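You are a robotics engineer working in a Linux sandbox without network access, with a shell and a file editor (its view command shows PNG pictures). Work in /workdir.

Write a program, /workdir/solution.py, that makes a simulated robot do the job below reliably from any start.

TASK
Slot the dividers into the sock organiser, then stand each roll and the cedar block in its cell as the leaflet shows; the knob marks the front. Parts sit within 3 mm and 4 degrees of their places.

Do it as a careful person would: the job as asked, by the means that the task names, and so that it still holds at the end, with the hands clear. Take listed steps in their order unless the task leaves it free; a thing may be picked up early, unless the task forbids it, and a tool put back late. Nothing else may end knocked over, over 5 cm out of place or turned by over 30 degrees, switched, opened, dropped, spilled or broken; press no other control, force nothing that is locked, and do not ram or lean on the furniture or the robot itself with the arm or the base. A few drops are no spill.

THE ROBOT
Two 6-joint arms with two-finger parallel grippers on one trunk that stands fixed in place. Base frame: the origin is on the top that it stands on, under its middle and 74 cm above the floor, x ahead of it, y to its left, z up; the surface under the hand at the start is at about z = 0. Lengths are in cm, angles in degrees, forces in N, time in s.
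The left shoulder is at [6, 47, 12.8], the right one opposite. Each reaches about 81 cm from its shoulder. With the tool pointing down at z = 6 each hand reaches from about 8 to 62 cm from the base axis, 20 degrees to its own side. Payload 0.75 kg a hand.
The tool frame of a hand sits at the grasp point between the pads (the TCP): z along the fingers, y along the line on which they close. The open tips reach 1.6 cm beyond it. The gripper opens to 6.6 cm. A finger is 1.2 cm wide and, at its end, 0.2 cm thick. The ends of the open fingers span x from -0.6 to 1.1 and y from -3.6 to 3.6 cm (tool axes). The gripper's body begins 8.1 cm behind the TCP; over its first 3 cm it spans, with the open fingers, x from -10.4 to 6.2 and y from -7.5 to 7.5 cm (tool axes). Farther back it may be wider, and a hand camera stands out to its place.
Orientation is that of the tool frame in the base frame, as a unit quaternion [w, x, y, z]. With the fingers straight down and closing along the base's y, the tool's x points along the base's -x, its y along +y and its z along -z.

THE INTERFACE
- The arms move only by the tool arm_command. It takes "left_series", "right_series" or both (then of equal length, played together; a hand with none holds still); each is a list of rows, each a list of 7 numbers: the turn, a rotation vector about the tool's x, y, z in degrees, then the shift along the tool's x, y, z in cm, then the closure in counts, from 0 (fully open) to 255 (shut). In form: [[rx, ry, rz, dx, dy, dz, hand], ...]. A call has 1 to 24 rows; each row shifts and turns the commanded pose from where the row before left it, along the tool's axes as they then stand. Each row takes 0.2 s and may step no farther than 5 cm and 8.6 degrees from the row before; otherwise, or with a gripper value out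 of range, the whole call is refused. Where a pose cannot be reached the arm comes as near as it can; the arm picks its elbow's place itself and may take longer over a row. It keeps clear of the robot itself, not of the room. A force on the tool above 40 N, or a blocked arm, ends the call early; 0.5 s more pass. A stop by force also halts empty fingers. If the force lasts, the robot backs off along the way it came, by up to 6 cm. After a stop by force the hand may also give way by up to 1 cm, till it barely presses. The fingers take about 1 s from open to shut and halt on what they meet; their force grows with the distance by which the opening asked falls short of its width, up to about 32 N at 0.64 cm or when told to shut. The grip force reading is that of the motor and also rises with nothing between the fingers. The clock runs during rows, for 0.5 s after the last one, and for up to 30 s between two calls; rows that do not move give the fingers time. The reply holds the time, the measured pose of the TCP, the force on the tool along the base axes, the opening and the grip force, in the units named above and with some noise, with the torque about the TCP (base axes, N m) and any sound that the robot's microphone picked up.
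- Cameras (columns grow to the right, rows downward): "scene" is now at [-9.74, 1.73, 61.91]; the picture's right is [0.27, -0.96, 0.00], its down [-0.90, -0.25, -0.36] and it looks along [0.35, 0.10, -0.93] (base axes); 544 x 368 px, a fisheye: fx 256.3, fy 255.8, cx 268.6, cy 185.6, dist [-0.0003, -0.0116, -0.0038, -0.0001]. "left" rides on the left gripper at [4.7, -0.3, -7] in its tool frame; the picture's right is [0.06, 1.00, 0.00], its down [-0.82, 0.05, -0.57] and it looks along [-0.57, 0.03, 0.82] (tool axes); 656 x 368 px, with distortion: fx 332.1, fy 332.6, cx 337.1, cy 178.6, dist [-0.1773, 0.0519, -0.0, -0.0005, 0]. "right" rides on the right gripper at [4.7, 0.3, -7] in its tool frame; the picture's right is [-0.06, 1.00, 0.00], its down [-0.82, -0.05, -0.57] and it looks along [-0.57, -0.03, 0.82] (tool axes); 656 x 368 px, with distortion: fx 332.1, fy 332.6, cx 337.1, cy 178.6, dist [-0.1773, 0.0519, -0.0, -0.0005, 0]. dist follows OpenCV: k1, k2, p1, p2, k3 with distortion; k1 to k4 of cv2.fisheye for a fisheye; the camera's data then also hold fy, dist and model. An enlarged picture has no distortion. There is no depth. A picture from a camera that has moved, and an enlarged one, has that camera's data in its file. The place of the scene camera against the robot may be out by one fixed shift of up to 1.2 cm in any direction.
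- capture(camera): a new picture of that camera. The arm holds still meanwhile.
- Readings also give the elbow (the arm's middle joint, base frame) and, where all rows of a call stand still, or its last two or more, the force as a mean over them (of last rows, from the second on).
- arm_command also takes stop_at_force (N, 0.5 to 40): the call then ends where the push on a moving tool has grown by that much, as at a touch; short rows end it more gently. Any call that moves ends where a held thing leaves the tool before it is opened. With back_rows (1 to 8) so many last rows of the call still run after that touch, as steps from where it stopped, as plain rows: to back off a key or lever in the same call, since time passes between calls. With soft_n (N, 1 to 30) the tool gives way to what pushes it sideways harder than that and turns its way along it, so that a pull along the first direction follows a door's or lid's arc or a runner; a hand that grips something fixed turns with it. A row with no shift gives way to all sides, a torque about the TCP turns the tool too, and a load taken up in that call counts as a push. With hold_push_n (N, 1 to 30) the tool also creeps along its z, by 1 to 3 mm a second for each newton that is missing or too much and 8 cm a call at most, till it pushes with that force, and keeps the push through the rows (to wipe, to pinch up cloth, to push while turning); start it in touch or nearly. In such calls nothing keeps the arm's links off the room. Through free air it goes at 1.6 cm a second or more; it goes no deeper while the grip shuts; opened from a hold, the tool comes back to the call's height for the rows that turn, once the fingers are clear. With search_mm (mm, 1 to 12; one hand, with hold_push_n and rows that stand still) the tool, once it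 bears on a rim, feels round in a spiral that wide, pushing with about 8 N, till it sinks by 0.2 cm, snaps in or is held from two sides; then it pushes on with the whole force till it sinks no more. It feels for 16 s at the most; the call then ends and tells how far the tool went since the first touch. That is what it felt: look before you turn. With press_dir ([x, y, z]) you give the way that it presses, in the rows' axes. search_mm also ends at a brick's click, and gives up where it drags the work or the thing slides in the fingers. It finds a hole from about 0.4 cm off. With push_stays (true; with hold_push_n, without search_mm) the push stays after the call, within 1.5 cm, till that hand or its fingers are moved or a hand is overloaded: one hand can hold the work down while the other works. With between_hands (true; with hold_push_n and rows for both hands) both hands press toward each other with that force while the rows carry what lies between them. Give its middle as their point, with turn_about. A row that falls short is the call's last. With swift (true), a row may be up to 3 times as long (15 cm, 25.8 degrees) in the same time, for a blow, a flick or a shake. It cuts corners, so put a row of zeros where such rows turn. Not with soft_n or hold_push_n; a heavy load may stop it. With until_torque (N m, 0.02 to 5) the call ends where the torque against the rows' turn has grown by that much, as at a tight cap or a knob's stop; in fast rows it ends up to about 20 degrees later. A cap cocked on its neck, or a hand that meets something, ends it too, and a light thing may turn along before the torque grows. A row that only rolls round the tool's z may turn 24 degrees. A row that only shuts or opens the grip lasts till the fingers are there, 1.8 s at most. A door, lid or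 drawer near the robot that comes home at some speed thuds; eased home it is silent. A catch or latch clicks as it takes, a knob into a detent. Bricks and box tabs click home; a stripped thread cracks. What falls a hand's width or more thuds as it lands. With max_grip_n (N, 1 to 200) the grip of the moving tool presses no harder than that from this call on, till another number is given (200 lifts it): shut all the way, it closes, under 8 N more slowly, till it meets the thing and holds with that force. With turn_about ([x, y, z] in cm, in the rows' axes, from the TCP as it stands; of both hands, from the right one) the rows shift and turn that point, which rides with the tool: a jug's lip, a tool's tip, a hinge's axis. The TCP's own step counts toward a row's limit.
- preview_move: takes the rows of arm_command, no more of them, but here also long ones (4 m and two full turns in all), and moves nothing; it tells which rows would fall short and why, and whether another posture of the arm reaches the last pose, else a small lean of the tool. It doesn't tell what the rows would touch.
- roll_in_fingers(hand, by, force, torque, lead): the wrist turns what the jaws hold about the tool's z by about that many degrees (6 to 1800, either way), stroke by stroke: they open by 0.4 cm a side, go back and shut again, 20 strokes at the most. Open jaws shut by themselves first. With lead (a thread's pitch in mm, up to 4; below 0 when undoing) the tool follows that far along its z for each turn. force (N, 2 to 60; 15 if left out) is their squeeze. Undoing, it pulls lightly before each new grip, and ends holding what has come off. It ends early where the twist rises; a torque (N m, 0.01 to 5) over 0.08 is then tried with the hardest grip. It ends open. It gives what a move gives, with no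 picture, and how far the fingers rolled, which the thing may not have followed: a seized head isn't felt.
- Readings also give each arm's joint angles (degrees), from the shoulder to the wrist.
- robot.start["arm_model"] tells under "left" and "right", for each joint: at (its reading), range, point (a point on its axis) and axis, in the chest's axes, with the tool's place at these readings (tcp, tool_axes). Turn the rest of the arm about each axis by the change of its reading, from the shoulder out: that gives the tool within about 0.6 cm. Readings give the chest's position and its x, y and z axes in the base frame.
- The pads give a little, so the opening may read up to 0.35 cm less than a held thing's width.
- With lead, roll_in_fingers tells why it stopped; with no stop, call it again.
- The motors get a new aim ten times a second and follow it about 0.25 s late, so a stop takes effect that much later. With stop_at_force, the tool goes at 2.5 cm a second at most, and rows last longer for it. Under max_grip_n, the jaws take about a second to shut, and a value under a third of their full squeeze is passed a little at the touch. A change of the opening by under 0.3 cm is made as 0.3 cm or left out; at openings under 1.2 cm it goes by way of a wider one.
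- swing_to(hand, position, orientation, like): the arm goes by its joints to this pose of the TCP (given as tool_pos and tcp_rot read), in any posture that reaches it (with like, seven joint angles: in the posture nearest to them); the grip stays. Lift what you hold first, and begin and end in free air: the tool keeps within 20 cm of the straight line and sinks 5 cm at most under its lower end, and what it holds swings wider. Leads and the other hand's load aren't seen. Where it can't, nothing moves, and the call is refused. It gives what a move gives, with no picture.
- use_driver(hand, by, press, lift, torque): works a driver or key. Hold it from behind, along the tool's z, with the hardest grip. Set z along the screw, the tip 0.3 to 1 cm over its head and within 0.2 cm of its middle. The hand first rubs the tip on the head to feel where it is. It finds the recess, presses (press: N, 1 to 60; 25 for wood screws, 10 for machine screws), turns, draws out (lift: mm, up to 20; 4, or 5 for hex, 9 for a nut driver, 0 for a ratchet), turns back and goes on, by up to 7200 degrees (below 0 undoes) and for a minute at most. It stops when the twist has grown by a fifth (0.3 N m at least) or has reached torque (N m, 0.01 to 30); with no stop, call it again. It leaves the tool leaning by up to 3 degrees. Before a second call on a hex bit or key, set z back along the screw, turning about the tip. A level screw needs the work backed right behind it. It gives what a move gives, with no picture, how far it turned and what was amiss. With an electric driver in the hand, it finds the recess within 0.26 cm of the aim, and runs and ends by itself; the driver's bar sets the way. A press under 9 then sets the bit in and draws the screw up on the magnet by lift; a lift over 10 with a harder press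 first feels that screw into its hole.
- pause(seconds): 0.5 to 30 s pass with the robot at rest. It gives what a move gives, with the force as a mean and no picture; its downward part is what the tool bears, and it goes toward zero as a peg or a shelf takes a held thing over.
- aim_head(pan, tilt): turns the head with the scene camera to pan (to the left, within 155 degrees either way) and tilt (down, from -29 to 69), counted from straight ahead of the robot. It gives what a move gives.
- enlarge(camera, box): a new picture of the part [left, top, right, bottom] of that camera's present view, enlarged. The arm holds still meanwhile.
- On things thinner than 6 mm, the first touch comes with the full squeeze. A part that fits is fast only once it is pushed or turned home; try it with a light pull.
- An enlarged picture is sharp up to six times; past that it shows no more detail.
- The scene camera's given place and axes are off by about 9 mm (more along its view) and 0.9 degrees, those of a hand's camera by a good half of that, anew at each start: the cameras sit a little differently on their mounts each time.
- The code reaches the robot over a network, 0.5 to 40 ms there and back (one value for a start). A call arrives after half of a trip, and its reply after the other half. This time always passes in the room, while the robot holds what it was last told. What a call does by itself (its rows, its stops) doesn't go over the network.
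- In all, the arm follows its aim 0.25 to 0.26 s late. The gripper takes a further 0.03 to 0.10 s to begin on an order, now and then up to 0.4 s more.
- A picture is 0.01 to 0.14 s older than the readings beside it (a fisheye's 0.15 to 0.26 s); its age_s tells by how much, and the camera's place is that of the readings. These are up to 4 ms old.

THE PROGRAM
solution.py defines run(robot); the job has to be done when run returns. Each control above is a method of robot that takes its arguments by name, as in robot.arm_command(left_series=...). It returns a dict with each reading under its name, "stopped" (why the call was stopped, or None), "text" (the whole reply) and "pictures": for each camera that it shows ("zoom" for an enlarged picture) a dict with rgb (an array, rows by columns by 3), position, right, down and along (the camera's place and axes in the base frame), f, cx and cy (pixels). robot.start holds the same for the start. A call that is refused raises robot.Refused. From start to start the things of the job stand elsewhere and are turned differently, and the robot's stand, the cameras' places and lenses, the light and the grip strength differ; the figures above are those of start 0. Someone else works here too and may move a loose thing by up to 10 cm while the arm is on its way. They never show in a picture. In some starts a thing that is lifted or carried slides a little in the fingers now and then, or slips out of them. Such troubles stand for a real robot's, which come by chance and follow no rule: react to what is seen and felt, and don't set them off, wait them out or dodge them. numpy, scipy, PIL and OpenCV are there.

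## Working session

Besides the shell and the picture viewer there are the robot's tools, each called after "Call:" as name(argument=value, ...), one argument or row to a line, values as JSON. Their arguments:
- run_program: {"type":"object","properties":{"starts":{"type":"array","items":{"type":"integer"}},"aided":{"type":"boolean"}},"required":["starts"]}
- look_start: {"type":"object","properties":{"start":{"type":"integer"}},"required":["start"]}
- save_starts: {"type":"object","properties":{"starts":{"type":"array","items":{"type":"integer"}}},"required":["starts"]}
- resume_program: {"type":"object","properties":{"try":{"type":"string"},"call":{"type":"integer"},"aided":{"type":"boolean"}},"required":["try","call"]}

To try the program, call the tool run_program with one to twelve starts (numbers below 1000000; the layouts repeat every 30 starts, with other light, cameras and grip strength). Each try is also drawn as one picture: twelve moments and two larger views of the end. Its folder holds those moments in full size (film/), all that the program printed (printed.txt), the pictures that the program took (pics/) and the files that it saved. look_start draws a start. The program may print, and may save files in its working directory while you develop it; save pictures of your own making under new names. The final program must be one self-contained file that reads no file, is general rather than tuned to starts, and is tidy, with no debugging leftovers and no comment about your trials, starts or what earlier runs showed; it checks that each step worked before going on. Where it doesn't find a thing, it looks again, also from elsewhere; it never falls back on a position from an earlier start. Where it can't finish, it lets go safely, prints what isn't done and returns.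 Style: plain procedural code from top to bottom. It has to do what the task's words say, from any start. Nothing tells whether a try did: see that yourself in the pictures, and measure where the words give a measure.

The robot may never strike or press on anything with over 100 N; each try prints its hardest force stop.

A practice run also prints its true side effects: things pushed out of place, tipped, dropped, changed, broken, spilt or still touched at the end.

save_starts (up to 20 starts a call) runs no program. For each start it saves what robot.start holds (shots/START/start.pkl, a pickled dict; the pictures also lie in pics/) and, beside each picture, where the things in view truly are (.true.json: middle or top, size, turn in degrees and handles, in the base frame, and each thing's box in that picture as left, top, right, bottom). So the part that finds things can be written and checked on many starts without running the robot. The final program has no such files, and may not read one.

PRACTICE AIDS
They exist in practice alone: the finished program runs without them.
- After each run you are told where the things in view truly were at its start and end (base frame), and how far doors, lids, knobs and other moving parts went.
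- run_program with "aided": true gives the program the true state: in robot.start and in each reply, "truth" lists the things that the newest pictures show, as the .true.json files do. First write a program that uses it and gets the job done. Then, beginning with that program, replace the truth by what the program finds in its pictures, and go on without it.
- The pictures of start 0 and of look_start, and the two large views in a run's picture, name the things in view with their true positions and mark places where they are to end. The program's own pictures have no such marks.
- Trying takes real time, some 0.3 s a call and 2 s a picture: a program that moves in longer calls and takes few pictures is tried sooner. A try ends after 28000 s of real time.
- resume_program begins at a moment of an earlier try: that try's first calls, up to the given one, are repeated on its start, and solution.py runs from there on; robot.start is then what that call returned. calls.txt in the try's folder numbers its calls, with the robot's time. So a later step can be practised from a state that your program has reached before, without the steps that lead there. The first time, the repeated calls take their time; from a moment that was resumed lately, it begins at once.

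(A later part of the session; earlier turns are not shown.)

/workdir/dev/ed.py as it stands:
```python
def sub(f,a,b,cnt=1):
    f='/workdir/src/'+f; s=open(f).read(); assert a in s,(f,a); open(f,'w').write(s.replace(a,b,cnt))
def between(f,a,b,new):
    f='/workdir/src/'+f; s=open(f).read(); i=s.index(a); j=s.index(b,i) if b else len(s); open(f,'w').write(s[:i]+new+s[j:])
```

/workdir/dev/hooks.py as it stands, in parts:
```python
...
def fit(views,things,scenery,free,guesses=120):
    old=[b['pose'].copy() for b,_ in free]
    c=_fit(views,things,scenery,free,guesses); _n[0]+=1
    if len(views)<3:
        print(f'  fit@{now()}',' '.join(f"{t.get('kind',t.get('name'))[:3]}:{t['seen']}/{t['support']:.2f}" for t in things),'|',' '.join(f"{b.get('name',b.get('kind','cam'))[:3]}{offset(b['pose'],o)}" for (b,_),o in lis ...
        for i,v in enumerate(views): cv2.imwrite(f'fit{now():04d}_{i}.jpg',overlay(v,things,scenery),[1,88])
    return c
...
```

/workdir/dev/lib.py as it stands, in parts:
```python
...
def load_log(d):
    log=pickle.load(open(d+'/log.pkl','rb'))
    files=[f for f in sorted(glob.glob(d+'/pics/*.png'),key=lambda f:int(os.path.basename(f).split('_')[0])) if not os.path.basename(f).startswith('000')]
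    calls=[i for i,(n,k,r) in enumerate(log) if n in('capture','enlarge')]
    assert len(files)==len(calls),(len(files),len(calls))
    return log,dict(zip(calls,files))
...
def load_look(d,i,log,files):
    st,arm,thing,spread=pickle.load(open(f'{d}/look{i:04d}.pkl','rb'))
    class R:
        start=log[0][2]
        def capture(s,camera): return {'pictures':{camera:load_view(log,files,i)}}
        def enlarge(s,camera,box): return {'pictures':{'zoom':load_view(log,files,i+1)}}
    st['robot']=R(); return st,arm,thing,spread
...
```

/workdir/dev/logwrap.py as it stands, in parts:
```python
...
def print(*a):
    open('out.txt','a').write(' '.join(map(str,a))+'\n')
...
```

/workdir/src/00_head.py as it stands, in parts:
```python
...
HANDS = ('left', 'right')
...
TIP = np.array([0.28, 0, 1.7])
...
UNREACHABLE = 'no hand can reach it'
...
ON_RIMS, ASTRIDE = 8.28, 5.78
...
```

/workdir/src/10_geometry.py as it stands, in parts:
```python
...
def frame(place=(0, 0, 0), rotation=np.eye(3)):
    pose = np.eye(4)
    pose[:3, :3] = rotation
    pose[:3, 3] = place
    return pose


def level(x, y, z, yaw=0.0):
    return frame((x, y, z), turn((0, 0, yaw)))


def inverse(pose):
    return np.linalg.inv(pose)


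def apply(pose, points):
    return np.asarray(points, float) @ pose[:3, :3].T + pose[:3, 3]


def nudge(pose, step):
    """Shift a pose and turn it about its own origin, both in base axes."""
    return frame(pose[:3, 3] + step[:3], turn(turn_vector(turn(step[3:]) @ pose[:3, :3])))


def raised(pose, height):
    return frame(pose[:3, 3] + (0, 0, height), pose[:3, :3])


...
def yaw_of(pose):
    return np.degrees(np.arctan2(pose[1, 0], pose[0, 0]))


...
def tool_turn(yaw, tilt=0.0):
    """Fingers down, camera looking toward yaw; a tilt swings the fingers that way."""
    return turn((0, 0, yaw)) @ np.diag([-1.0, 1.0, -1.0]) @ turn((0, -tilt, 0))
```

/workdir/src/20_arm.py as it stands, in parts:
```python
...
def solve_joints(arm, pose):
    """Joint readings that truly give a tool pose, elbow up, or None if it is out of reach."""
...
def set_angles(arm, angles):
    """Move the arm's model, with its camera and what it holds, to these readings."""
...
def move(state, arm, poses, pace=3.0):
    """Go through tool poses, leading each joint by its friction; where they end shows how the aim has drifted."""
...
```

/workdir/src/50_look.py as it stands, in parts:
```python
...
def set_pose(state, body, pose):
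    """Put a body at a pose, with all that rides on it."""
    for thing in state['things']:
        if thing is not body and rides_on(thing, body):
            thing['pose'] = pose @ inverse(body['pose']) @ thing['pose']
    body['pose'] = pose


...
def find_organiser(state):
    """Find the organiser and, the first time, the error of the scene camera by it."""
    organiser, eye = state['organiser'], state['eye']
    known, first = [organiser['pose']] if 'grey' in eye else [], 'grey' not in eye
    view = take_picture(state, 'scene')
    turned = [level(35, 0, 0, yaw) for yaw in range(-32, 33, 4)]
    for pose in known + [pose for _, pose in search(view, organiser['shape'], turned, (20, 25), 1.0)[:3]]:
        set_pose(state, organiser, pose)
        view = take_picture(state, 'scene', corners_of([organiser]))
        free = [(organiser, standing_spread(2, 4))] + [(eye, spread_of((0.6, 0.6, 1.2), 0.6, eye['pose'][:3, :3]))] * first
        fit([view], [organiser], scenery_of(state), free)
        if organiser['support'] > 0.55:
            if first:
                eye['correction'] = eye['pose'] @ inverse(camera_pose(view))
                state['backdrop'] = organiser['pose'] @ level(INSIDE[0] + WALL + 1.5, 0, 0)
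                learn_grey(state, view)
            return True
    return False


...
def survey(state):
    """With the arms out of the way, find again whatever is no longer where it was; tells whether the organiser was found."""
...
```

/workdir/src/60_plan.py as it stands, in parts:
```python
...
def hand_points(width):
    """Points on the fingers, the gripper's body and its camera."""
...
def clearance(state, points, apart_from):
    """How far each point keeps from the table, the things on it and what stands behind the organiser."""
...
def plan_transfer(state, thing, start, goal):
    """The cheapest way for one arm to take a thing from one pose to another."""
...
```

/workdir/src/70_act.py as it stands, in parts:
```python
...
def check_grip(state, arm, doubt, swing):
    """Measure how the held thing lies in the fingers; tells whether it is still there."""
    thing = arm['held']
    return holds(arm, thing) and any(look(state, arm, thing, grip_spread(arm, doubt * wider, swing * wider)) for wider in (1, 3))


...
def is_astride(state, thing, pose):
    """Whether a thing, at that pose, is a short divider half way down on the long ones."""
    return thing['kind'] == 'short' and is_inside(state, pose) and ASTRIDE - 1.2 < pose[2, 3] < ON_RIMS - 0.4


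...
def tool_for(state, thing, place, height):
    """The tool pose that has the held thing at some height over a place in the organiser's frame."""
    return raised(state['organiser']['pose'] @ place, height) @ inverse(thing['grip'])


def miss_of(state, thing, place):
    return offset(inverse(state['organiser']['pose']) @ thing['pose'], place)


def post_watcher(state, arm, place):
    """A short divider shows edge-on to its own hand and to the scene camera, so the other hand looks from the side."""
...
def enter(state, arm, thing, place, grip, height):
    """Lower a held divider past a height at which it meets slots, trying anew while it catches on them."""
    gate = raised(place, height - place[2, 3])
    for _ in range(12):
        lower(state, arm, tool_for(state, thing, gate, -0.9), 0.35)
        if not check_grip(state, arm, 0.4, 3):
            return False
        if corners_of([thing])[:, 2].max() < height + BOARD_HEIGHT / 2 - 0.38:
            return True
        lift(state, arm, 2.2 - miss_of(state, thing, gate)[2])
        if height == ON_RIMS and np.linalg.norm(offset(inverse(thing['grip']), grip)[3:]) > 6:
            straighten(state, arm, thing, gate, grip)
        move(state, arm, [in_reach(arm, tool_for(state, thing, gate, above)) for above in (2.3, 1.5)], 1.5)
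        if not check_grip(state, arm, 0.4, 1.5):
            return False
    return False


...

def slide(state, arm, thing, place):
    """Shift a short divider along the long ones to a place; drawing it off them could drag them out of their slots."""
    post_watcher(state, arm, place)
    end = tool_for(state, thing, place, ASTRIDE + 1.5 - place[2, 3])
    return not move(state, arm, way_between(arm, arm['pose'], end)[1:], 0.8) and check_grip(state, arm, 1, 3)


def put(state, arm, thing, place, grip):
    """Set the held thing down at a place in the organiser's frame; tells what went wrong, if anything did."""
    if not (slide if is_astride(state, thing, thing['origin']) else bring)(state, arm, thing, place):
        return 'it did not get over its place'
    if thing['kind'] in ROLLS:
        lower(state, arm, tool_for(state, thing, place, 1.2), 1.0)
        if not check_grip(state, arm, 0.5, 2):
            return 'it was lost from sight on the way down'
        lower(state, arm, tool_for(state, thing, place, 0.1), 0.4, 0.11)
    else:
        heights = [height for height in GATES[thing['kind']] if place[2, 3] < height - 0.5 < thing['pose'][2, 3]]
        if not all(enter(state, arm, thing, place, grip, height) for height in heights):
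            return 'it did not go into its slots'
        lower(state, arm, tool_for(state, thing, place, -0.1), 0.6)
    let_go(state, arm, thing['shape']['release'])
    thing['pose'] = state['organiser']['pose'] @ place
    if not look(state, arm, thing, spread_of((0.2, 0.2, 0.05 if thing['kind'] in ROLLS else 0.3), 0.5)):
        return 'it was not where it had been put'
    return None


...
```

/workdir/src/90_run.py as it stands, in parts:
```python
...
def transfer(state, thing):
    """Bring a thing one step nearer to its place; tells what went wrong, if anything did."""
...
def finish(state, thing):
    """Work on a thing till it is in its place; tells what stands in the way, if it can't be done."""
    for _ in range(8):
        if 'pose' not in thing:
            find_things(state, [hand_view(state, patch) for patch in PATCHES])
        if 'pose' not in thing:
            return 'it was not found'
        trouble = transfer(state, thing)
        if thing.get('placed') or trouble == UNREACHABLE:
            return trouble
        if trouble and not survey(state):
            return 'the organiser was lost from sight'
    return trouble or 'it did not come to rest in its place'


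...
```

```bash
cd /workdir; python dev/sum2.py 027 5; grep -v -E "fit@|rate" runs/027_start32/out.txt | cut -c1-175 | head -75
```

```text
## 027_start30 ['Done: all dividers and rolls are in their places.', 'cpu 82 wall 630'] [0.21 0.21 0.2  0.19] transfers 19
   LOOKFAIL 455 black est [-18.92  -6.04   3.6 ] lean 0.0 err [-2.05 -8.74 -0.  ] tilt 0 sup 0.04 
   448 black l al0.0 ti0 -> 7 it was not where it had been None no pose
   463 black l al0.0 ti0 -> 33 None False black est [-0.05 10.33  4.38] lean 0.1 err [-0.07  0.03 -0.02] tilt 0
## 027_start31 ['Done: all dividers and rolls are in their places.', 'cpu 77 wall 635'] [0.23 0.21 0.2  0.17] transfers 19
   381 black r al0.0 ti20 -> 35 None False black est [-0.14 10.27  4.35] lean 0.2 err [ 0.01 -0.05 -0.05] tilt 0
   LOOKFAIL 587 cedar est [ -1.54 -32.19   3.9 ] lean 0.0 err [-0.23  0.01  3.3 ] tilt 0 sup 0.00 
   582 cedar r al0.0 ti-5 -> 5 it was not where it had been None no pose
   655 red r al0.0 ti5 -> 30 None False red est [  6.86 -10.49   4.6 ] lean 0.1 err [-0.15 -0.03  0.  ] tilt 0
## 027_start32 ['Not done: a long divider; it was not found.', 'Not done: a short divider; it was not found.', 'Not done: a short divider; it is not in its place.'] [25.79 25.45 25.3  17.61] transfers 20
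   265 short l al0.0 ti10 -> 189 it did not go into its slots False short est [-2.43 32.68  2.9 ] lean 0.0 err [ 0.14 -6.82  0.  ] tilt 0
   464 short None -> 0 no hand can reach it False short est [-2.49 39.53  2.9 ] lean 0.0 err [ 0.08  0.03 -0.  ] tilt 0
   470 short r al0.0 ti0 -> 25 it did not go into its slots None no pose
   SURVEY 504 True lost ['short', 'red']
   HAND_VIEW 504
## 027_start33 ['Done: all dividers and rolls are in their places.', 'cpu 92 wall 717'] [0.19 0.12 0.11 0.1 ] transfers 23
   354 white r al0.0 ti30 -> 33 None False white est [6.72 3.68 4.38] lean 0.1 err [-0.   -0.02 -0.02] tilt 0
   387 white l al0.0 ti15 -> 44 None False white est [7.26 3.83 4.4 ] lean 0.1 err [0.04 0.03 0.  ] tilt 0
   431 white l al0.0 ti15 -> 34 None False white est [6.76 3.35 4.41] lean 0.0 err [0.03 0.05 0.01] tilt 0
   LOOKFAIL 673 green est [-19.01   0.06   3.61] lean 0.1 err [-1.44 -5.74  0.01] tilt 0 sup 0.00 
   666 green l al0.0 ti-5 -> 7 it was not where it had been None no pose
## 027_start34 ['Done: all dividers and rolls are in their places.', 'cpu 96 wall 718'] [0.16 0.14 0.12 0.12] transfers 22
   346 white l al0.0 ti0 -> 32 None False white est [ 6.78 10.35  4.41] lean 0.0 err [-0.04 -0.05  0.01] tilt 0
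   481 black r al0.0 ti20 -> 33 None False black est [-0.14  3.33  4.37] lean 0.2 err [ 0.03  0.03 -0.03] tilt 0
   549 yellow r al0.0 ti15 -> 36 None False yellow est [-6.47  3.53  4.38] lean 0.1 err [ 0.1   0.03 -0.02] tilt 0
   585 yellow l al0.0 ti-5 -> 36 None False yellow est [-6.49  3.39  4.4 ] lean 0.2 err [ 0.09 -0.01 -0.  ] tilt 0
   777 red r al0.0 ti5 -> 30 None False red est [  6.84 -10.51   4.59] lean 0.2 err [ 0.02 -0.01 -0.01] tilt 0
## 027_start35 ['Done: all dividers and rolls are in their places.', 'cpu 87 wall 684'] [0.28 0.14 0.12 0.12] transfers 20
   STOP 428 stopped in row 6 (right hand): the held thing left the tool; the commanded pose is now the measured o
   417 black r al0.0 ti20 -> 14 it slipped out of the fingers None no pose
## 027_start36 ['Done: all dividers and rolls are in their places.', 'cpu 81 wall 634'] [0.23 0.22 0.21 0.19] transfers 19
   366 black r al0.0 ti15 -> 33 None False black est [-0.19  3.4   4.36] lean 0.2 err [-0.02 -0.   -0.04] tilt 0
   565 green l al0.0 ti-5 -> 33 None False green est [-6.48 10.53  4.38] lean 0.1 err [-0.01 -0.07 -0.02] tilt 0
## 027_start37 ['Done: all dividers and rolls are in their places.', 'cpu 77 wall 612'] [0.16 0.14 0.12 0.11] transfers 18
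## 027_start38 ['Done: all dividers and rolls are in their places.', 'cpu 89 wall 681'] [0.19 0.17 0.16 0.12] transfers 20
   STOP 277 stopped in row 6 (right hand): the held thing left the tool; the commanded pose is now the measured o
   266 white r al0.0 ti30 -> 14 it did not get over its place None no pose
   395 black r al0.0 ti20 -> 36 None False black est [-0.13  3.31  4.36] lean 0.2 err [ 0.05  0.01 -0.04] tilt 0
## 027_start39 ['Done: all dividers and rolls are in their places.', 'cpu 93 wall 707'] [0.26 0.23 0.22 0.16] transfers 22
   LOOKFAIL 393 black est [  5.67 -39.7    4.  ] lean 0.0 err [ 3.65 -1.8   0.  ] tilt 0 sup 0.13 
   387 black r al0.0 ti20 -> 6 it was not where it had been None no pose
   667 purple r al0.0 ti0 -> 30 None False purple est [  0.17 -10.52   4.6 ] lean 0.1 err [-0.05 -0.02 -0.  ] tilt 0
   697 purple r al0.0 ti0 -> 30 None False purple est [  0.17 -10.5    4.6 ] lean 0.1 err [-0.05 -0.    0.  ] tilt 0
   757 red r al0.0 ti5 -> 39 None False red est [  6.84 -10.58   4.59] lean 0.2 err [-0.08  0.02 -0.01] tilt 0
## 027_start40 ['Done: all dividers and rolls are in their places.', 'cpu 75 wall 589'] [0.16 0.14 0.14 0.12] transfers 17
## 027_start41 ['Done: all dividers and rolls are in their places.', 'cpu 78 wall 634'] [0.2  0.2  0.12 0.12] transfers 19
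   479 yellow r al0.0 ti5 -> 33 None False yellow est [-6.55  3.64  4.41] lean 0.0 err [ 0.03 -0.06  0.01] tilt 0
   512 yellow l al0.0 ti0 -> 38 None False yellow est [-6.52  3.65  4.4 ] lean 0.1 err [ 0.05 -0.05  0.  ] tilt 0
SURVEY 10 True lost []
===== 27 long l c10.2 al-10.0 ti10 yaw-90>-90 [42. 25.]>[40. -8.]
look 32 long est [ 5.23 32.92  2.9 ] lean 0.0 err [-0.09 -0.08  0.  ] tilt 0 sup 0.82 
  lowered 36 [-0.07 -0.06 -0.17 -0.18  0.04  0.16] [-3.2  0.2  1.8]
look 42 long est [3.48 0.16 9.43] lean 0.8 err [-0.05 -0.04  0.03] tilt 1 sup 0.86 slid [ 0.03 -0.07 -0.38]
  lowered 48 [ 0.04  0.04  0.09 -0.15 -0.08  0.18] [ 13.3 -14.2   2. ]
look 50 long est [3.39 0.02 7.43] lean 0.0 err [-0.04  0.02 -0.07] tilt 0 sup 0.88 slid [-0.01  0.03  0.17]
  lowered 61 [ 0.05 -0.12  0.08 -0.21 -0.24  0.08] [ 8.4 -9.4  9.3]
look 65 long est [ 3.38 -0.12  3.25] lean 0.2 err [-0.04 -0.02 -0.05] tilt 0 sup 0.92 
RESULT 65 None True long est [3.33 0.   3.28] lean 0.0 err [-0.09  0.1  -0.02] tilt 0
===== 65 long l c5.9 al-3.5 ti15 yaw-90>-90 [38. 25.]>[34. -8.]
look 70 long est [ 1.22 32.94  2.9 ] lean 0.0 err [-0.1  -0.06  0.  ] tilt 0 sup 0.71 
  lowered 74 [ 0.12 -0.01 -0.    0.01 -0.11  0.21] [ 1.  -0.6  4.6]
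look 80 long est [-3.28  0.3   9.77] lean 1.1 err [-0.01  0.1  -0.03] tilt 1 sup 0.80 slid [ 0.04 -0.07 -0.09]
  lowered 90 [-0.    0.03 -0.21  0.04  0.   -0.16] [ 2.5 -3.5  3.6]
look 92 long est [-3.35 -0.    7.19] lean 0.1 err [ 0.03 -0.   -0.01] tilt 0 sup 0.83 slid [-0.05  0.02 -0.18]
  lowered 100 [ 0.04 -0.08  0.13 -0.23  0.08  0.06] [ 5.7 -7.1 10.3]
look 104 long est [-3.35 -0.1   3.32] lean 0.2 err [-0.08 -0.    0.02] tilt 0 sup 0.91 
RESULT 104 None True long est [-3.33  0.    3.28] lean 0.0 err [-0.06  0.1  -0.02] tilt 0
===== 104 short l c16.5 al6.0 ti-15 yaw-90>-180 [30. 25.]>[37. -4.]
look 108 short est [-6.73 32.91  2.9 ] lean 0.0 err [-0.06 -0.09  0.  ] tilt 0 sup 0.84 
  lowered 112 [-0.05  0.02 -0.06 -0.12 -0.08  0.07] [ 0.7 -1.1  4.1]
look 121 short est [0.75 3.61 9.85] lean 0.9 err [-0.08 -0.09 -0.15] tilt 0 sup 0.79 slid [-0.03  0.1   0.27]
  lowered 132 [-0.03 -0.04 -0.12 -0.34 -0.08 -0.02] [ 3.9 -9.7  1.4]
look 134 short est [-0.02  3.44  7.26] lean 0.4 err [-0.05 -0.06 -0.14] tilt 1 sup 0.79 slid [ 0.01 -0.01 -0.15]
  lowered 139 [ 0.06 -0.03 -0.08 -0.23 -0.26  0.01] [ 1.8 -5.4  5.7]
look 143 short est [0.   3.47 5.63] lean 0.4 err [-0.02 -0.03 -0.17] tilt 0 sup 0.79 
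RESULT 143 None False short est [0.   3.47 5.63] lean 0.4 err [-0.02 -0.03 -0.17] tilt 0
===== 143 short r c1.5 al0.0 ti0 yaw0>0 [37. -4.]>[ 37. -14.]
look 150 short est [-0.2   3.49  5.63] lean 0.4 err [-0.22 -0.01 -0.17] tilt 0 sup 0.84 
  lowered 153 [-0.    0.03  0.    0.15  0.07  0.02] [6.5 9.  2.9]
look 161 short est [-0.06 -6.16  6.72] lean 0.7 err [-0.08 -5.96 -0.08] tilt 1 sup 0.74 slid [-0.32  0.03  0.07]
  lowered 175 [ 0.06  0.17  0.09  0.5  -0.33 -0.11] [1.1 2.9 5.4]
look 177 short est [-0.   -6.84  5.  ] lean 0.2 err [-0.03 -6.74 -0.1 ] tilt 0 sup 0.71 slid [0.08 0.03 0.25]
  lowered 181 [-0.08  0.12  0.04 -0.06 -0.    0.09] [3.1 6.7 6.8]
look 185 short est [-0.   -6.87  3.16] lean 0.1 err [-0.03 -6.77 -0.14] tilt 0 sup 0.86 
RESULT 185 None True short est [ 0.   -7.    3.28] lean 0.0 err [-0.02 -6.9  -0.02] tilt 0
===== 185 short l c16.5 al6.0 ti-15 yaw-90>-180 [26. 25.]>[37. -4.]
look 190 short est [-10.19  32.89   2.9 ] lean 0.0 err [ 0.18 -6.71  0.  ] tilt 0 sup 0.84 
  lowered 195 [-0.05 -0.01 -0.19 -0.03 -0.01  0.03] [ 0.9 -2.2  3.8]
look 204 short est [ 0.88  3.54 10.02] lean 0.4 err [ 0.06 -6.76 -0.08] tilt 1 sup 0.82 slid [ 0.    0.05 -0.07]
  lowered 216 [-0.01  0.01  0.07  0.13 -0.04 -0.16] [ 0.3 -1.5  3.6]
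look 218 short est [-0.01  3.4   7.51] lean 0.2 err [-0.03  3.5   4.21] tilt 0 sup 0.77 slid [-0.    0.03 -0.03]
  lowered 222 [ 0.05  0.03 -0.03 -0.01 -0.18  0.06] [ 0.7 -2.   5.2]
look 226 short est [0.01 3.49 5.69] lean 0.5 err [-0.01  3.59  2.39] tilt 0 sup 0.82 
RESULT 226 None False short est [0.01 3.49 5.69] lean 0.5 err [-0.01  3.59  2.39] tilt 0
===== 226 short r c1.7 al0.0 ti0 yaw0>0 [36. -4.]>[36. -7.]
look 233 short est [-0.16  3.46  5.69] lean 0.5 err [-0.18  3.56  2.39] tilt 0 sup 0.81 
  lowered 239 [-0.01  0.07  0.03  0.22 -0.12  0.  ] [1.8 3.  4.9]
look 247 short est [0.04 0.04 6.58] lean 0.9 err [0.01 0.14 3.28] tilt 0 sup 0.73 slid [-0.16  0.1  -0.33]
  lowered 256 [ 0.02 -0.02  0.    0.06 -0.11  0.02] [-5.4 -3.8  2.3]
look 258 short est [ 0.08 -0.06  4.99] lean 0.3 err [0.06 0.04 1.69] tilt 0 sup 0.72 slid [-0.04 -0.09  0.02]
  lowered 261 [ 0.02 -0.04  0.08  0.01  0.02  0.12] [-5.5 -6.   2. ]
look 265 short est [ 0.05 -0.02  3.27] lean 0.7 err [ 0.03  0.08 -0.03] tilt 0 sup 0.80 
RESULT 265 None True short est [ 0.   -0.    3.28] lean 0.0 err [-0.02  0.1  -0.02] tilt 0
===== 265 short l c4.9 al0.0 ti10 yaw-90>0 [34. 25.]>[37. -0.]
look 271 short est [-2.4  32.62  2.9 ] lean 0.0 err [-0.02 -6.98  0.  ] tilt 0 sup 0.85 
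  lowered 275 [-0.11 -0.09 -0.16 -0.07  0.08 -0.34] [ 0.8 -1.   4.7]
look 284 short est [0.88 7.19 9.49] lean 1.4 err [0.86 0.29 6.19] tilt 0 sup 0.79 slid [ 0.    0.15 -0.2 ]
  lowered 295 [-0.01 -0.16  0.78 -0.63 -0.33  0.07] [ 4.6 -9.6 13.2]
look 297 short est [0.02 6.78 8.25] lean 0.6 err [-0.   -0.12  4.95] tilt 0 sup 0.84 slid [-0.   -0.05  0.3 ]
look 301 short est [-0.09  7.1   9.35] lean 0.5 err [-0.11  0.2   6.05] tilt 0 sup 0.80 slid [ 0.01  0.03 -0.13]
  lowered 306 [-0.01 -0.06  0.81 -0.21 -0.06 -0.03] [  9.  -14.2   8.9]
look 308 short est [-0.01  6.91  8.23] lean 0.3 err [-0.03  0.01  4.93] tilt 0 sup 0.84 slid [-0.01 -0.02 -0.08]
look 312 short est [0.02 7.   9.98] lean 0.3 err [-0.01  0.1   6.68] tilt 0 sup 0.79 slid [0.01 0.03 0.  ]
  lowered 319 [-0.03 -0.08  0.82 -0.21 -0.36 -0.05] [  7.5 -10.9  13.4]
look 321 short est [-0.04  6.93  8.22] lean 0.2 err [-0.06  0.03  4.92] tilt 0 sup 0.84 slid [0.   0.   0.14]
look 325 short est [-0.08  7.02  9.73] lean 0.3 err [-0.11  0.12  6.43] tilt 0 sup 0.81 slid [-0.02  0.02  0.15]
  lowered 331 [ 0.03 -0.06  0.81 -0.56 -0.32 -0.17] [  8.2 -13.4  10. ]
look 333 short est [0.04 6.91 8.22] lean 0.8 err [0.01 0.01 4.92] tilt 0 sup 0.84 slid [-0.  -0.   0.2]
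look 337 short est [0.12 7.09 9.5 ] lean 0.4 err [0.1  0.19 6.2 ] tilt 0 sup 0.81 slid [ 0.01 -0.   -0.03]
  lowered 345 [-0.04 -0.    0.83 -0.47 -0.24 -0.02] [-8.8 14.5  3.2]
look 347 short est [-0.04  6.98  8.22] lean 0.9 err [-0.07  0.08  4.92] tilt 0 sup 0.80 slid [-0.   -0.    0.11]
look 351 short est [ 0.03  7.04 10.04] lean 0.2 err [0.   0.14 6.74] tilt 0 sup 0.76 slid [ 0.02 -0.13  0.04]
  lowered 358 [-0.01  0.    1.18 -0.43 -0.09 -0.16] [ 3.7 -7.  11.1]
```

```bash
cd /workdir && grep -E "fit@(150|161|177|185|204|284) .*org" runs/027_start32/out.txt | cut -c1-110; cat > dev/st6.py <<'E'
import glob,re,numpy as np
rows=[]
for f in sorted(glob.glob('runs/02[567]_start*/out.txt')):
    if '027_start32' in f: continue
    for l in open(f):
        m=re.match(r'  fit@(\d+) \w+:\d+/\S+ org:(\d+)/(\S+)',l)
        if m: rows.append((float(m[3]),int(m[2]),f[5:16],m[1],l[:75].split('|')[0]))
rows.sort(); print(len(rows),np.percentile([r[0] for r in rows],[1,5,50]))
for r in rows[:12]: print(r)
E
python dev/st6.py
cat > dev/t21.py <<'E'
exec(open('dev/lib.py').read())
if len(sys.argv)>1: exec(open(sys.argv[1]).read())
d='runs/027_start32'; log,files=load_log(d)
st,arm,thing,spread=load_look(d,106,log,files)
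for h in HANDS: set_angles(st[h],st[h]['angles'])
O=st['organiser']['pose'].copy(); print(O[:3,3])
for dy in (0,-1.5):
  set_pose(st,st['organiser'],frame((0,dy,0))@O)
  for y in (3.5,1.5,-1,-1.5,-2.5):
    p=plan_transfer(st,thing,thing['pose'],st['organiser']['pose']@level(0,y,ASTRIDE))
    if 'arm' in p:
        g=p['grip']; a=solve_joints(p['arm'],p['goal']@g); b=solve_joints(p['arm'],raised(p['goal'],5.5)@g)
        print(dy,y,round(p['cost'],1),apply(g,TIP),round(np.degrees(np.arctan2(g[0,2],-g[2,2]))),round(yaw_of(p['goal'])),a,b)
    else: print(dy,y,None)
E
python dev/t21.py
```

```text
  fit@150 sho:126/0.84 org:698/0.75 lon:294/0.73 lon:344/0.77 | rig[-0.14  0.02 -0.07 -0.16 -0.12 -0.06] sho[-
  fit@161 sho:210/0.74 org:333/0.42 lon:160/0.36 lon:201/0.57 | lef[ 0.04  0.01 -0.09  0.07 -0.22 -0.05] rig[-
  fit@177 sho:194/0.71 org:334/0.43 lon:144/0.67 lon:198/0.72 | lef[-0.03  0.01  0.03  0.02 -0.05 -0.01] rig[ 
  fit@185 sho:167/0.86 org:398/0.38 lon:207/0.61 lon:204/0.71 | lef[ 0.01 -0.    0.01  0.02  0.04  0.01] rig[ 
  fit@204 sho:175/0.82 org:314/0.31 lon:80/0.61 lon:206/0.59 sho:58/0.13 | lef[-0.01 -0.03  0.02 -0.05  0.01 -
  fit@284 sho:210/0.79 org:281/0.27 lon:183/0.53 lon:67/0.38 sho:100/0.84 | lef[-0.02 -0.03  0.06 -0.13  0.08 
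1520 [0.4619 0.56   0.76  ]
(0.32, 311, '025_start23', '226', '  fit@226 sho:207/0.83 org:311/0.32 lon:175/0.84 lon:91/0.79 sho:95/0.81 ')
(0.37, 304, '025_start23', '248', '  fit@248 sho:193/0.82 org:304/0.37 lon:107/0.72 lon:197/0.74 sho:144/0.80 ')
(0.38, 375, '025_start23', '255', '  fit@255 sho:203/0.69 org:375/0.38 lon:147/0.73 lon:225/0.79 sho:154/0.76 ')
(0.4, 331, '027_start39', '253', '  fit@253 sho:207/0.75 org:331/0.40 lon:184/0.84 lon:88/0.81 sho:96/0.78 ')
(0.41, 236, '025_start23', '237', '  fit@237 sho:202/0.86 org:236/0.41 lon:121/0.78 lon:193/0.75 sho:137/0.83 ')
(0.43, 298, '027_start41', '283', '  fit@283 sho:199/0.77 org:298/0.43 lon:112/0.80 lon:167/0.73 sho:138/0.82 ')
(0.43, 355, '025_start27', '252', '  fit@252 sho:193/0.81 org:355/0.43 lon:188/0.81 lon:127/0.82 sho:95/0.70 ')
(0.44, 311, '025_start17', '300', '  fit@300 sho:191/0.78 org:311/0.44 lon:117/0.77 lon:148/0.73 sho:148/0.79 ')
(0.44, 480, '025_start23', '206', '  fit@206 sho:205/0.82 org:480/0.44 lon:175/0.70 lon:309/0.79 sho:143/0.81 ')
(0.45, 271, '025_start5/', '262', '  fit@262 sho:197/0.72 org:271/0.45 lon:174/0.80 lon:69/0.75 sho:88/0.74 ')
(0.45, 368, '027_start41', '290', '  fit@290 sho:167/0.82 org:368/0.45 lon:150/0.77 lon:169/0.81 sho:163/0.78 ')
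(0.45, 406, '025_start23', '199', '  fit@199 sho:193/0.80 org:406/0.45 lon:139/0.75 lon:264/0.78 sho:143/0.83 ')
[36.86 -7.51  0.  ]
0 3.5 9.0 [6.  0.  0.3] -15 -180 [  67.37   43.81   52.5    -9.72   78.22 -107.45] [  67.37   43.39   42.75   -9.42   88.09 -109.92]
0 1.5 14.6 [6.  0.  0.3] -25 -180 [  71.51   46.37   50.31  -20.     76.5  -101.2 ] [  71.51   45.79   40.87  -19.36   85.65 -105.34]
0 -1 None
0 -1.5 None
0 -2.5 None
-1.5 3.5 11.9 [6.  0.  0.3] -20 -180 [  69.65   46.31   49.    -14.74   78.34 -104.55] [  69.65   46.23   38.62  -14.34   88.22 -107.96]
-1.5 1.5 None
-1.5 -1 None
-1.5 -1.5 None
-1.5 -2.5 None
```

```bash
cd /workdir && cat > dev/t22.py <<'E'
exec(open('dev/lib.py').read())
d='runs/027_start32'; log,files=load_log(d)
st,arm,thing,spread=load_look(d,106,log,files)
for h in HANDS: set_angles(st[h],st[h]['angles'])
O=st['organiser']['pose'].copy(); print(arm['range'].tolist(), arm['points'][1], arm['error'][:15])
pts=hand_points(1.6)
for y in (1.5,-1):
  for along in (6,8):
    for tilt in (-15,-25,-35,-45):
        g=frame((along,0,0.3),tool_turn(0,tilt))@frame(-TIP)
        tool=O@level(0,y,ASTRIDE,180)@g
        wrist=apply(tool,apply(inverse(arm['tool']),arm['points'][4]))
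        print(y,along,tilt,'wrist',wrist,round(np.linalg.norm(wrist-arm['points'][1]),1),solve_joints(arm,tool),solve_joints(arm,raised(tool,7.9)) is not None,'gap',clearance(st,apply(tool,pts),thing).min().round(2))
E
python dev/t22.py
```

```text
[[-175.0, 175.0], [-104.0, 70.0], [2.0, 178.0], [-175.0, 175.0], [-105.0, 126.0], [-175.0, 175.0]] [ 5.99 46.99 12.8 ] [ 1.4   0.12  0.01 -4.44  0.07 -1.51 -0.   -0.02 -0.01  0.11  0.12  0.03 -0.85  0.21  0.03]
1.5 6 -15 wrist [24.97 -6.02 26.94] 58.0 [  68.1    49.79   41.33   -9.58   83.44 -108.01] False gap 1.14
1.5 6 -25 wrist [21.44 -6.02 25.6 ] 56.7 [  71.51   46.37   50.31  -20.     76.5  -101.2 ] True gap 0.63
1.5 6 -35 wrist [18.19 -6.02 23.67] 55.5 [ 74.76  44.87  56.83 -31.23  72.25 -92.94] True gap -0.03
1.5 6 -45 wrist [15.33 -6.02 21.2 ] 54.5 [ 77.71  44.9   61.62 -42.86  70.53 -83.94] True gap -0.5
1.5 8 -15 wrist [22.97 -6.02 26.94] 57.4 [  70.01   47.46   45.72   -9.8    81.9  -105.64] False gap -0.28
1.5 8 -25 wrist [19.44 -6.02 25.6 ] 56.2 [ 73.5   44.79  53.25 -20.31  76.09 -98.77] True gap -0.65
1.5 8 -35 wrist [16.19 -6.02 23.67] 55.1 [ 76.81  43.76  58.9  -31.48  72.64 -90.65] True gap -0.54
1.5 8 -45 wrist [13.33 -6.03 21.2 ] 54.2 [ 79.8   44.12  63.09 -42.89  71.54 -81.97] True gap -0.68
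-1 6 -15 wrist [24.97 -8.52 26.94] 60.3 None False gap 1.14
-1 6 -25 wrist [21.44 -8.52 25.6 ] 59.0 [  72.23   55.13   33.65  -19.52   84.01 -103.81] False gap 0.63
-1 6 -35 wrist [18.19 -8.52 23.67] 57.9 [ 75.36  52.05  43.25 -30.29  77.82 -96.25] False gap -0.03
-1 6 -45 wrist [15.33 -8.52 21.2 ] 56.9 [ 78.19  51.3   49.43 -41.54  74.84 -88.01] True gap -0.5
-1 8 -15 wrist [22.97 -8.52 26.94] 59.7 None False gap -0.28
-1 8 -25 wrist [19.44 -8.52 25.6 ] 58.5 [  74.15   52.76   38.22  -19.82   82.78 -101.15] False gap -0.65
-1 8 -35 wrist [16.19 -8.52 23.67] 57.5 [ 77.33  50.61  45.99 -30.58  77.87 -93.85] False gap -0.54
-1 8 -45 wrist [13.33 -8.53 21.2 ] 56.6 [ 80.19  50.35  51.25 -41.67  75.65 -85.96] True gap -0.68
```

```bash
cd /workdir && grep -H "===== .* short r" runs/02[4567]_*/out.txt | cut -c6-110; grep -h "fit@[0-9]* org:" runs/02[567]_*/out.txt | grep -v -E "\| (rig|lef)" | awk '{print $2}' | cut -d/ -f2 | sort | uniq -c | head -14 | tr '\n' ' '
cat > /tmp/e.py <<'E'
exec(open('dev/ed.py').read())
between('70_act.py','def slide','def put(','''def slide(state, arm, thing, place):
    """Shift a short divider along the long ones to a place; drawing it off them could drag them out of their slots.

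    It leans on the way, so that it bridges the notches that it passes.
    """
    post_watcher(state, arm, place)
    end, way = raised(place, ASTRIDE + 1.5 - place[2, 3]), miss_of(state, thing, place)[1]
    leaning = [nudge(end, np.array([0, share * way, 0, 15 * np.sign(way), 0, 0])) for share in (1, 0.5, 0)]
    poses = [tool_for(state, thing, pose, 0) for pose in leaning + [end]]
    return not move(state, arm, poses, 0.8) and check_grip(state, arm, 1, 3)


''')
between('90_run.py',"        trouble = transfer(state, thing)\n","    return trouble or 'it did not come","""        sliding = is_astride(state, thing, thing['pose'])
        trouble = transfer(state, thing)
        if trouble == UNREACHABLE:
            return trouble
        if (trouble or sliding) and not survey(state):
            return 'the organiser was lost from sight'
        if thing.get('placed'):
            return None
""")
sub('50_look.py',"""    known, first = [organiser['pose']] if 'grey' in eye else [], 'grey' not in eye""","""    known, first = [organiser['pose']] if 'grey' in eye else [], 'grey' not in eye""")
sub('50_look.py',"""            return True
    return False


def colour_match""","""            return True
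    for pose in known:
        set_pose(state, organiser, pose)
    return False


def colour_match""")
E
python /tmp/e.py; ./build.sh dev/logwrap.py dev/hooks.py; rm -rf runs/019_* runs/020_* runs/021_*; df -h . | tail -1
```

```text
024_start19/out.txt:===== 142 short r c2.1 al0.0 ti0 yaw-0>-0 [32.  1.]>[32. -9.]
024_start2/out.txt:===== 141 short r c1.6 al0.0 ti0 yaw-0>-0 [38. -5.]>[ 38. -15.]
024_start2/out.txt:===== 219 short r c1.7 al0.0 ti0 yaw-0>-0 [39. -5.]>[39. -8.]
025_start17/out.txt:===== 166 short r c3.7 al0.0 ti10 yaw-1>-1 [37. -0.]>[37. -6.]
025_start22/out.txt:===== 156 short r c3.9 al-0.8 ti10 yaw-1>-1 [36.  1.]>[36. -5.]
025_start24/out.txt:===== 162 short r c3.4 al0.0 ti10 yaw-1>-1 [36. -1.]>[36. -6.]
025_start25/out.txt:===== 157 short r c3.8 al0.0 ti10 yaw-1>-1 [38. -1.]>[38. -6.]
025_start27/out.txt:===== 141 short r c2.4 al0.0 ti5 yaw0>0 [37. -0.]>[37. -4.]
025_start5/out.txt:===== 156 short r c2.5 al0.0 ti5 yaw0>0 [37.  0.]>[37. -3.]
026_start25/out.txt:===== 156 short r c2.4 al-0.8 ti0 yaw-1>-1 [38. -3.]>[38. -6.]
026_start29/out.txt:===== 176 short r c2.7 al-0.8 ti5 yaw0>1 [37. -0.]>[37. -6.]
027_start31/out.txt:===== 156 short r c2.4 al-0.8 ti0 yaw-1>-1 [32.  2.]>[32. -9.]
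027_start32/out.txt:===== 143 short r c1.5 al0.0 ti0 yaw0>0 [37. -4.]>[ 37. -14.]
027_start32/out.txt:===== 226 short r c1.7 al0.0 ti0 yaw0>0 [36. -4.]>[36. -7.]
027_start32/out.txt:===== 470 short r c1.3 al0.0 ti0 yaw0>0 [36. -7.]>[ 37. -21.]
027_start33/out.txt:===== 149 short r c4.0 al-0.8 ti10 yaw-0>-0 [38.  1.]>[38. -5.]
027_start35/out.txt:===== 153 short r c4.7 al-6.0 ti0 yaw1>0 [38.  1.]>[38. -5.]
027_start37/out.txt:===== 140 short r c3.5 al0.0 ti10 yaw-1>-1 [37. -0.]>[37. -6.]
027_start41/out.txt:===== 149 short r c4.4 al-6.0 ti0 yaw-0>-0 [37.  2.]>[37. -9.]
      1 0.38       3 0.72       4 0.73       6 0.74       1 0.75       3 0.76      21 0.77      10 0.78      19 0.79      21 0.80      15 0.81       7 0.82 /dev/vda        252G  4.8G   77G   6% /
```

Call:
run_program(
  starts=[32,62,92,49],
  aided=true,
)

```text
start 32: the program ran to its end; ended at 842 s after 652 calls; force stops 0; side effects: none; picture: runs/028_start32/film.png
truly, at the start (base frame, cm): sock organiser middle [36.5, -8.0, 4.4], turned -90.0 degrees; long divider middle [43.0, 25.0, 2.9], turned -90.0 degrees; long divider middle [39.0, 25.0, 2.9], turned -90.0 degrees; short divider middle [35.0, 25.0, 2.9], turned -90.0 degrees; short divider middle [31.0, 25.0, 2.9], turned -90.0 degrees; short divider middle [27.0, 25.0, 2.9], turned -90.0 degrees; sock roll middle [35.5, -47.2, 4.0], turned -90.0 degrees; sock roll middle [43.7, -30.8, 4.0], turned -90.0 degrees; sock roll middle [27.3, -39.0, 4.0], turned -90.0 degrees; sock roll middle [43.7, -47.2, 4.0], turned -90.0 degrees; sock roll middle [43.7, -39.0, 4.0], turned -90.0 degrees; sock roll middle [27.3, -47.2, 4.0], turned -90.0 degrees; rolled tie middle [36.1, -29.4, 4.2], turned -89.0 degrees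; rolled tie middle [27.3, -30.8, 4.2], turned -90.0 degrees; cedar block middle [35.5, -39.0, 3.9], turned -90.0 degrees; sock tray middle [35.5, -39.0, 0.6], turned -90.0 degrees
truly, at the end (base frame, cm): sock organiser middle [36.5, -8.0, 4.4], turned -90.0 degrees; long divider middle [41.0, -8.0, 3.3], turned -90.0 degrees; long divider middle [34.3, -8.0, 3.3], turned -90.0 degrees; short divider middle [37.7, -1.0, 3.3], turned 0.0 degrees; short divider middle [37.7, -15.0, 3.3], turned 180.0 degrees; short divider middle [37.7, -8.0, 3.3], turned 180.0 degrees; sock roll middle [44.2, 2.4, 4.4], turned -45.0 degrees; sock roll middle [44.4, -4.5, 4.4], turned -75.0 degrees; sock roll middle [37.7, -4.5, 4.4], turned -90.0 degrees; sock roll middle [37.7, 2.6, 4.4], turned -45.0 degrees; sock roll middle [31.0, 2.6, 4.4], turned -74.0 degrees; sock roll middle [31.0, -4.5, 4.4], turned -45.0 degrees; rolled tie middle [44.5, -18.6, 4.6], turned -104.0 degrees; rolled tie middle [37.8, -18.6, 4.6], turned -75.0 degrees; cedar block middle [30.9, -11.6, 4.3], turned -60.0 degrees; sock tray middle [35.5, -39.0, 0.6], turned -90.0 degrees
truly, parts that move: socket bar switch turns from -6 (shut) to 6 (open) degrees: -6 at the start, -6 to -6 on the way, -6 at the end

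start 62: the program ran to its end; ended at 815 s after 630 calls; force stops 0; side effects: none; picture: runs/028_start62/film.png
truly, at the start (base frame, cm): sock organiser middle [36.5, -8.0, 4.4], turned -90.0 degrees; long divider middle [43.0, 25.0, 2.9], turned -90.0 degrees; long divider middle [39.0, 25.0, 2.9], turned -90.0 degrees; short divider middle [35.0, 25.0, 2.9], turned -90.0 degrees; short divider middle [31.0, 25.0, 2.9], turned -90.0 degrees; short divider middle [27.0, 25.0, 2.9], turned -90.0 degrees; sock roll middle [35.5, -47.2, 4.0], turned -90.0 degrees; sock roll middle [43.7, -30.8, 4.0], turned -90.0 degrees; sock roll middle [27.3, -39.0, 4.0], turned -90.0 degrees; sock roll middle [43.7, -47.2, 4.0], turned -90.0 degrees; sock roll middle [43.7, -39.0, 4.0], turned -90.0 degrees; sock roll middle [27.3, -47.2, 4.0], turned -90.0 degrees; rolled tie middle [36.1, -29.4, 4.2], turned -89.0 degrees; rolled tie middle [27.3, -30.8, 4.2], turned -90.0 degrees; cedar block middle [35.5, -39.0, 3.9], turned -90.0 degrees; divider tray middle [35.0, 25.0, 1.0], turned -90.0 degrees
truly, at the end (base frame, cm): sock organiser middle [36.5, -8.0, 4.4], turned -90.0 degrees; long divider middle [41.0, -8.1, 3.3], turned -90.0 degrees; long divider middle [34.3, -8.1, 3.3], turned -90.0 degrees; short divider middle [37.7, -1.1, 3.3], turned 0.0 degrees; short divider middle [37.7, -15.1, 3.3], turned 180.0 degrees; short divider middle [37.7, -8.1, 3.3], turned 180.0 degrees; sock roll middle [44.5, -4.5, 4.4], turned -51.0 degrees; sock roll middle [44.4, 2.4, 4.4], turned -60.0 degrees; sock roll middle [37.5, 2.4, 4.4], turned -121.0 degrees; sock roll middle [37.8, -4.6, 4.4], turned -53.0 degrees; sock roll middle [31.1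, 2.5, 4.4], turned -75.0 degrees; sock roll middle [31.1, -4.5, 4.4], turned -46.0 degrees; rolled tie middle [44.4, -18.6, 4.6], turned -105.0 degrees; rolled tie middle [37.7, -18.5, 4.6], turned -76.0 degrees; cedar block middle [30.9, -11.5, 4.3], turned -66.0 degrees; sock tray middle [35.5, -39.0, 0.6], turned -90.0 degrees
truly, parts that move: socket bar switch turns from -6 (shut) to 6 (open) degrees: -6 at the start, -6 to -6 on the way, -6 at the end

start 92: the program ran to its end; ended at 846 s after 671 calls; force stops 0; side effects: none; picture: runs/028_start92/film.png
truly, at the start (base frame, cm): sock organiser middle [36.5, -8.0, 4.4], turned -90.0 degrees; long divider middle [43.0, 25.0, 2.9], turned -90.0 degrees; long divider middle [39.0, 25.0, 2.9], turned -90.0 degrees; short divider middle [35.0, 25.0, 2.9], turned -90.0 degrees; short divider middle [31.0, 25.0, 2.9], turned -90.0 degrees; short divider middle [27.0, 25.0, 2.9], turned -90.0 degrees; sock roll middle [35.5, -47.2, 4.0], turned -90.0 degrees; sock roll middle [43.7, -30.8, 4.0], turned -90.0 degrees; sock roll middle [27.3, -39.0, 4.0], turned -90.0 degrees; sock roll middle [43.7, -47.2, 4.0], turned -90.0 degrees; sock roll middle [43.7, -39.0, 4.0], turned -90.0 degrees; sock roll middle [27.3, -47.2, 4.0], turned -90.0 degrees; rolled tie middle [36.1, -29.4, 4.2], turned -89.0 degrees; rolled tie middle [27.3, -30.8, 4.2], turned -90.0 degrees; cedar block middle [35.5, -39.0, 3.9], turned -90.0 degrees; sock tray middle [35.5, -39.0, 0.6], turned -90.0 degrees
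truly, at the end (base frame, cm): sock organiser middle [36.5, -8.0, 4.4], turned -90.0 degrees; long divider middle [41.0, -8.0, 3.3], turned -90.0 degrees; long divider middle [34.4, -8.1, 3.3], turned -90.0 degrees; short divider middle [37.7, -1.1, 3.3], turned 0.0 degrees; short divider middle [37.7, -8.0, 3.3], turned -180.0 degrees; short divider middle [37.7, -15.0, 3.3], turned -180.0 degrees; sock roll middle [44.4, -4.4, 4.4], turned -46.0 degrees; sock roll middle [44.4, 2.5, 4.4], turned -61.0 degrees; sock roll middle [37.7, 2.4, 4.4], turned -122.0 degrees; sock roll middle [37.7, -4.4, 4.4], turned -46.0 degrees; sock roll middle [31.1, 2.5, 4.4], turned -76.0 degrees; sock roll middle [31.1, -4.5, 4.4], turned -46.0 degrees; rolled tie middle [44.3, -18.5, 4.6], turned -105.0 degrees; rolled tie middle [37.7, -18.5, 4.6], turned -76.0 degrees; cedar block middle [31.1, -11.6, 4.3], turned -61.0 degrees; sock tray middle [35.5, -39.0, 0.6], turned -90.0 degrees
truly, parts that move: socket bar switch turns from -6 (shut) to 6 (open) degrees: -6 at the start, -6 to -6 on the way, -6 at the end

start 49: the program ran to its end; ended at 781 s after 620 calls; force stops 0; side effects: none; picture: runs/028_start49/film.png
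truly, at the start (base frame, cm): sock organiser middle [31.5, -3.0, 4.4], turned -90.0 degrees; long divider middle [38.0, 30.0, 2.9], turned -90.0 degrees; long divider middle [34.0, 30.0, 2.9], turned -90.0 degrees; short divider middle [30.0, 30.0, 2.9], turned -90.0 degrees; short divider middle [26.0, 30.0, 2.9], turned -90.0 degrees; short divider middle [22.0, 30.0, 2.9], turned -90.0 degrees; sock roll middle [30.5, -42.2, 4.0], turned -90.0 degrees; sock roll middle [38.7, -25.8, 4.0], turned -90.0 degrees; sock roll middle [22.3, -34.0, 4.0], turned -90.0 degrees; sock roll middle [38.7, -42.2, 4.0], turned -90.0 degrees; sock roll middle [38.7, -34.0, 4.0], turned -90.0 degrees; sock roll middle [22.3, -42.2, 4.0], turned -90.0 degrees; rolled tie middle [30.5, -25.8, 4.2], turned -90.0 degrees; rolled tie middle [22.3, -25.8, 4.2], turned -90.0 degrees; cedar block middle [30.5, -34.0, 3.9], turned -90.0 degrees; sock tray middle [30.5, -34.0, 0.6], turned -90.0 degrees
truly, at the end (base frame, cm): sock organiser middle [31.5, -3.0, 4.4], turned -90.0 degrees; long divider middle [29.4, -3.1, 3.3], turned -90.0 degrees; long divider middle [36.1, -3.1, 3.3], turned -90.0 degrees; short divider middle [32.8, -10.1, 3.3], turned 0.0 degrees; short divider middle [32.8, -3.1, 3.3], turned -180.0 degrees; short divider middle [32.8, 3.9, 3.3], turned 0.0 degrees; sock roll middle [39.5, 7.5, 4.4], turned -60.0 degrees; sock roll middle [39.5, 0.3, 4.4], turned -75.0 degrees; sock roll middle [32.9, 0.4, 4.4], turned -134.0 degrees; sock roll middle [32.7, 7.5, 4.4], turned -44.0 degrees; sock roll middle [26.1, 7.5, 4.4], turned -88.0 degrees; sock roll middle [26.1, 0.5, 4.4], turned -44.0 degrees; rolled tie middle [39.5, -13.4, 4.6], turned -123.0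 degrees; rolled tie middle [32.8, -13.6, 4.6], turned -89.0 degrees; cedar block middle [26.1, -6.6, 4.3], turned -88.0 degrees; sock tray middle [30.5, -34.0, 0.6], turned -90.0 degrees
truly, parts that move: socket bar switch turns from -6 (shut) to 6 (open) degrees: -6 at the start, -6 to -6 on the way, -6 at the end
```

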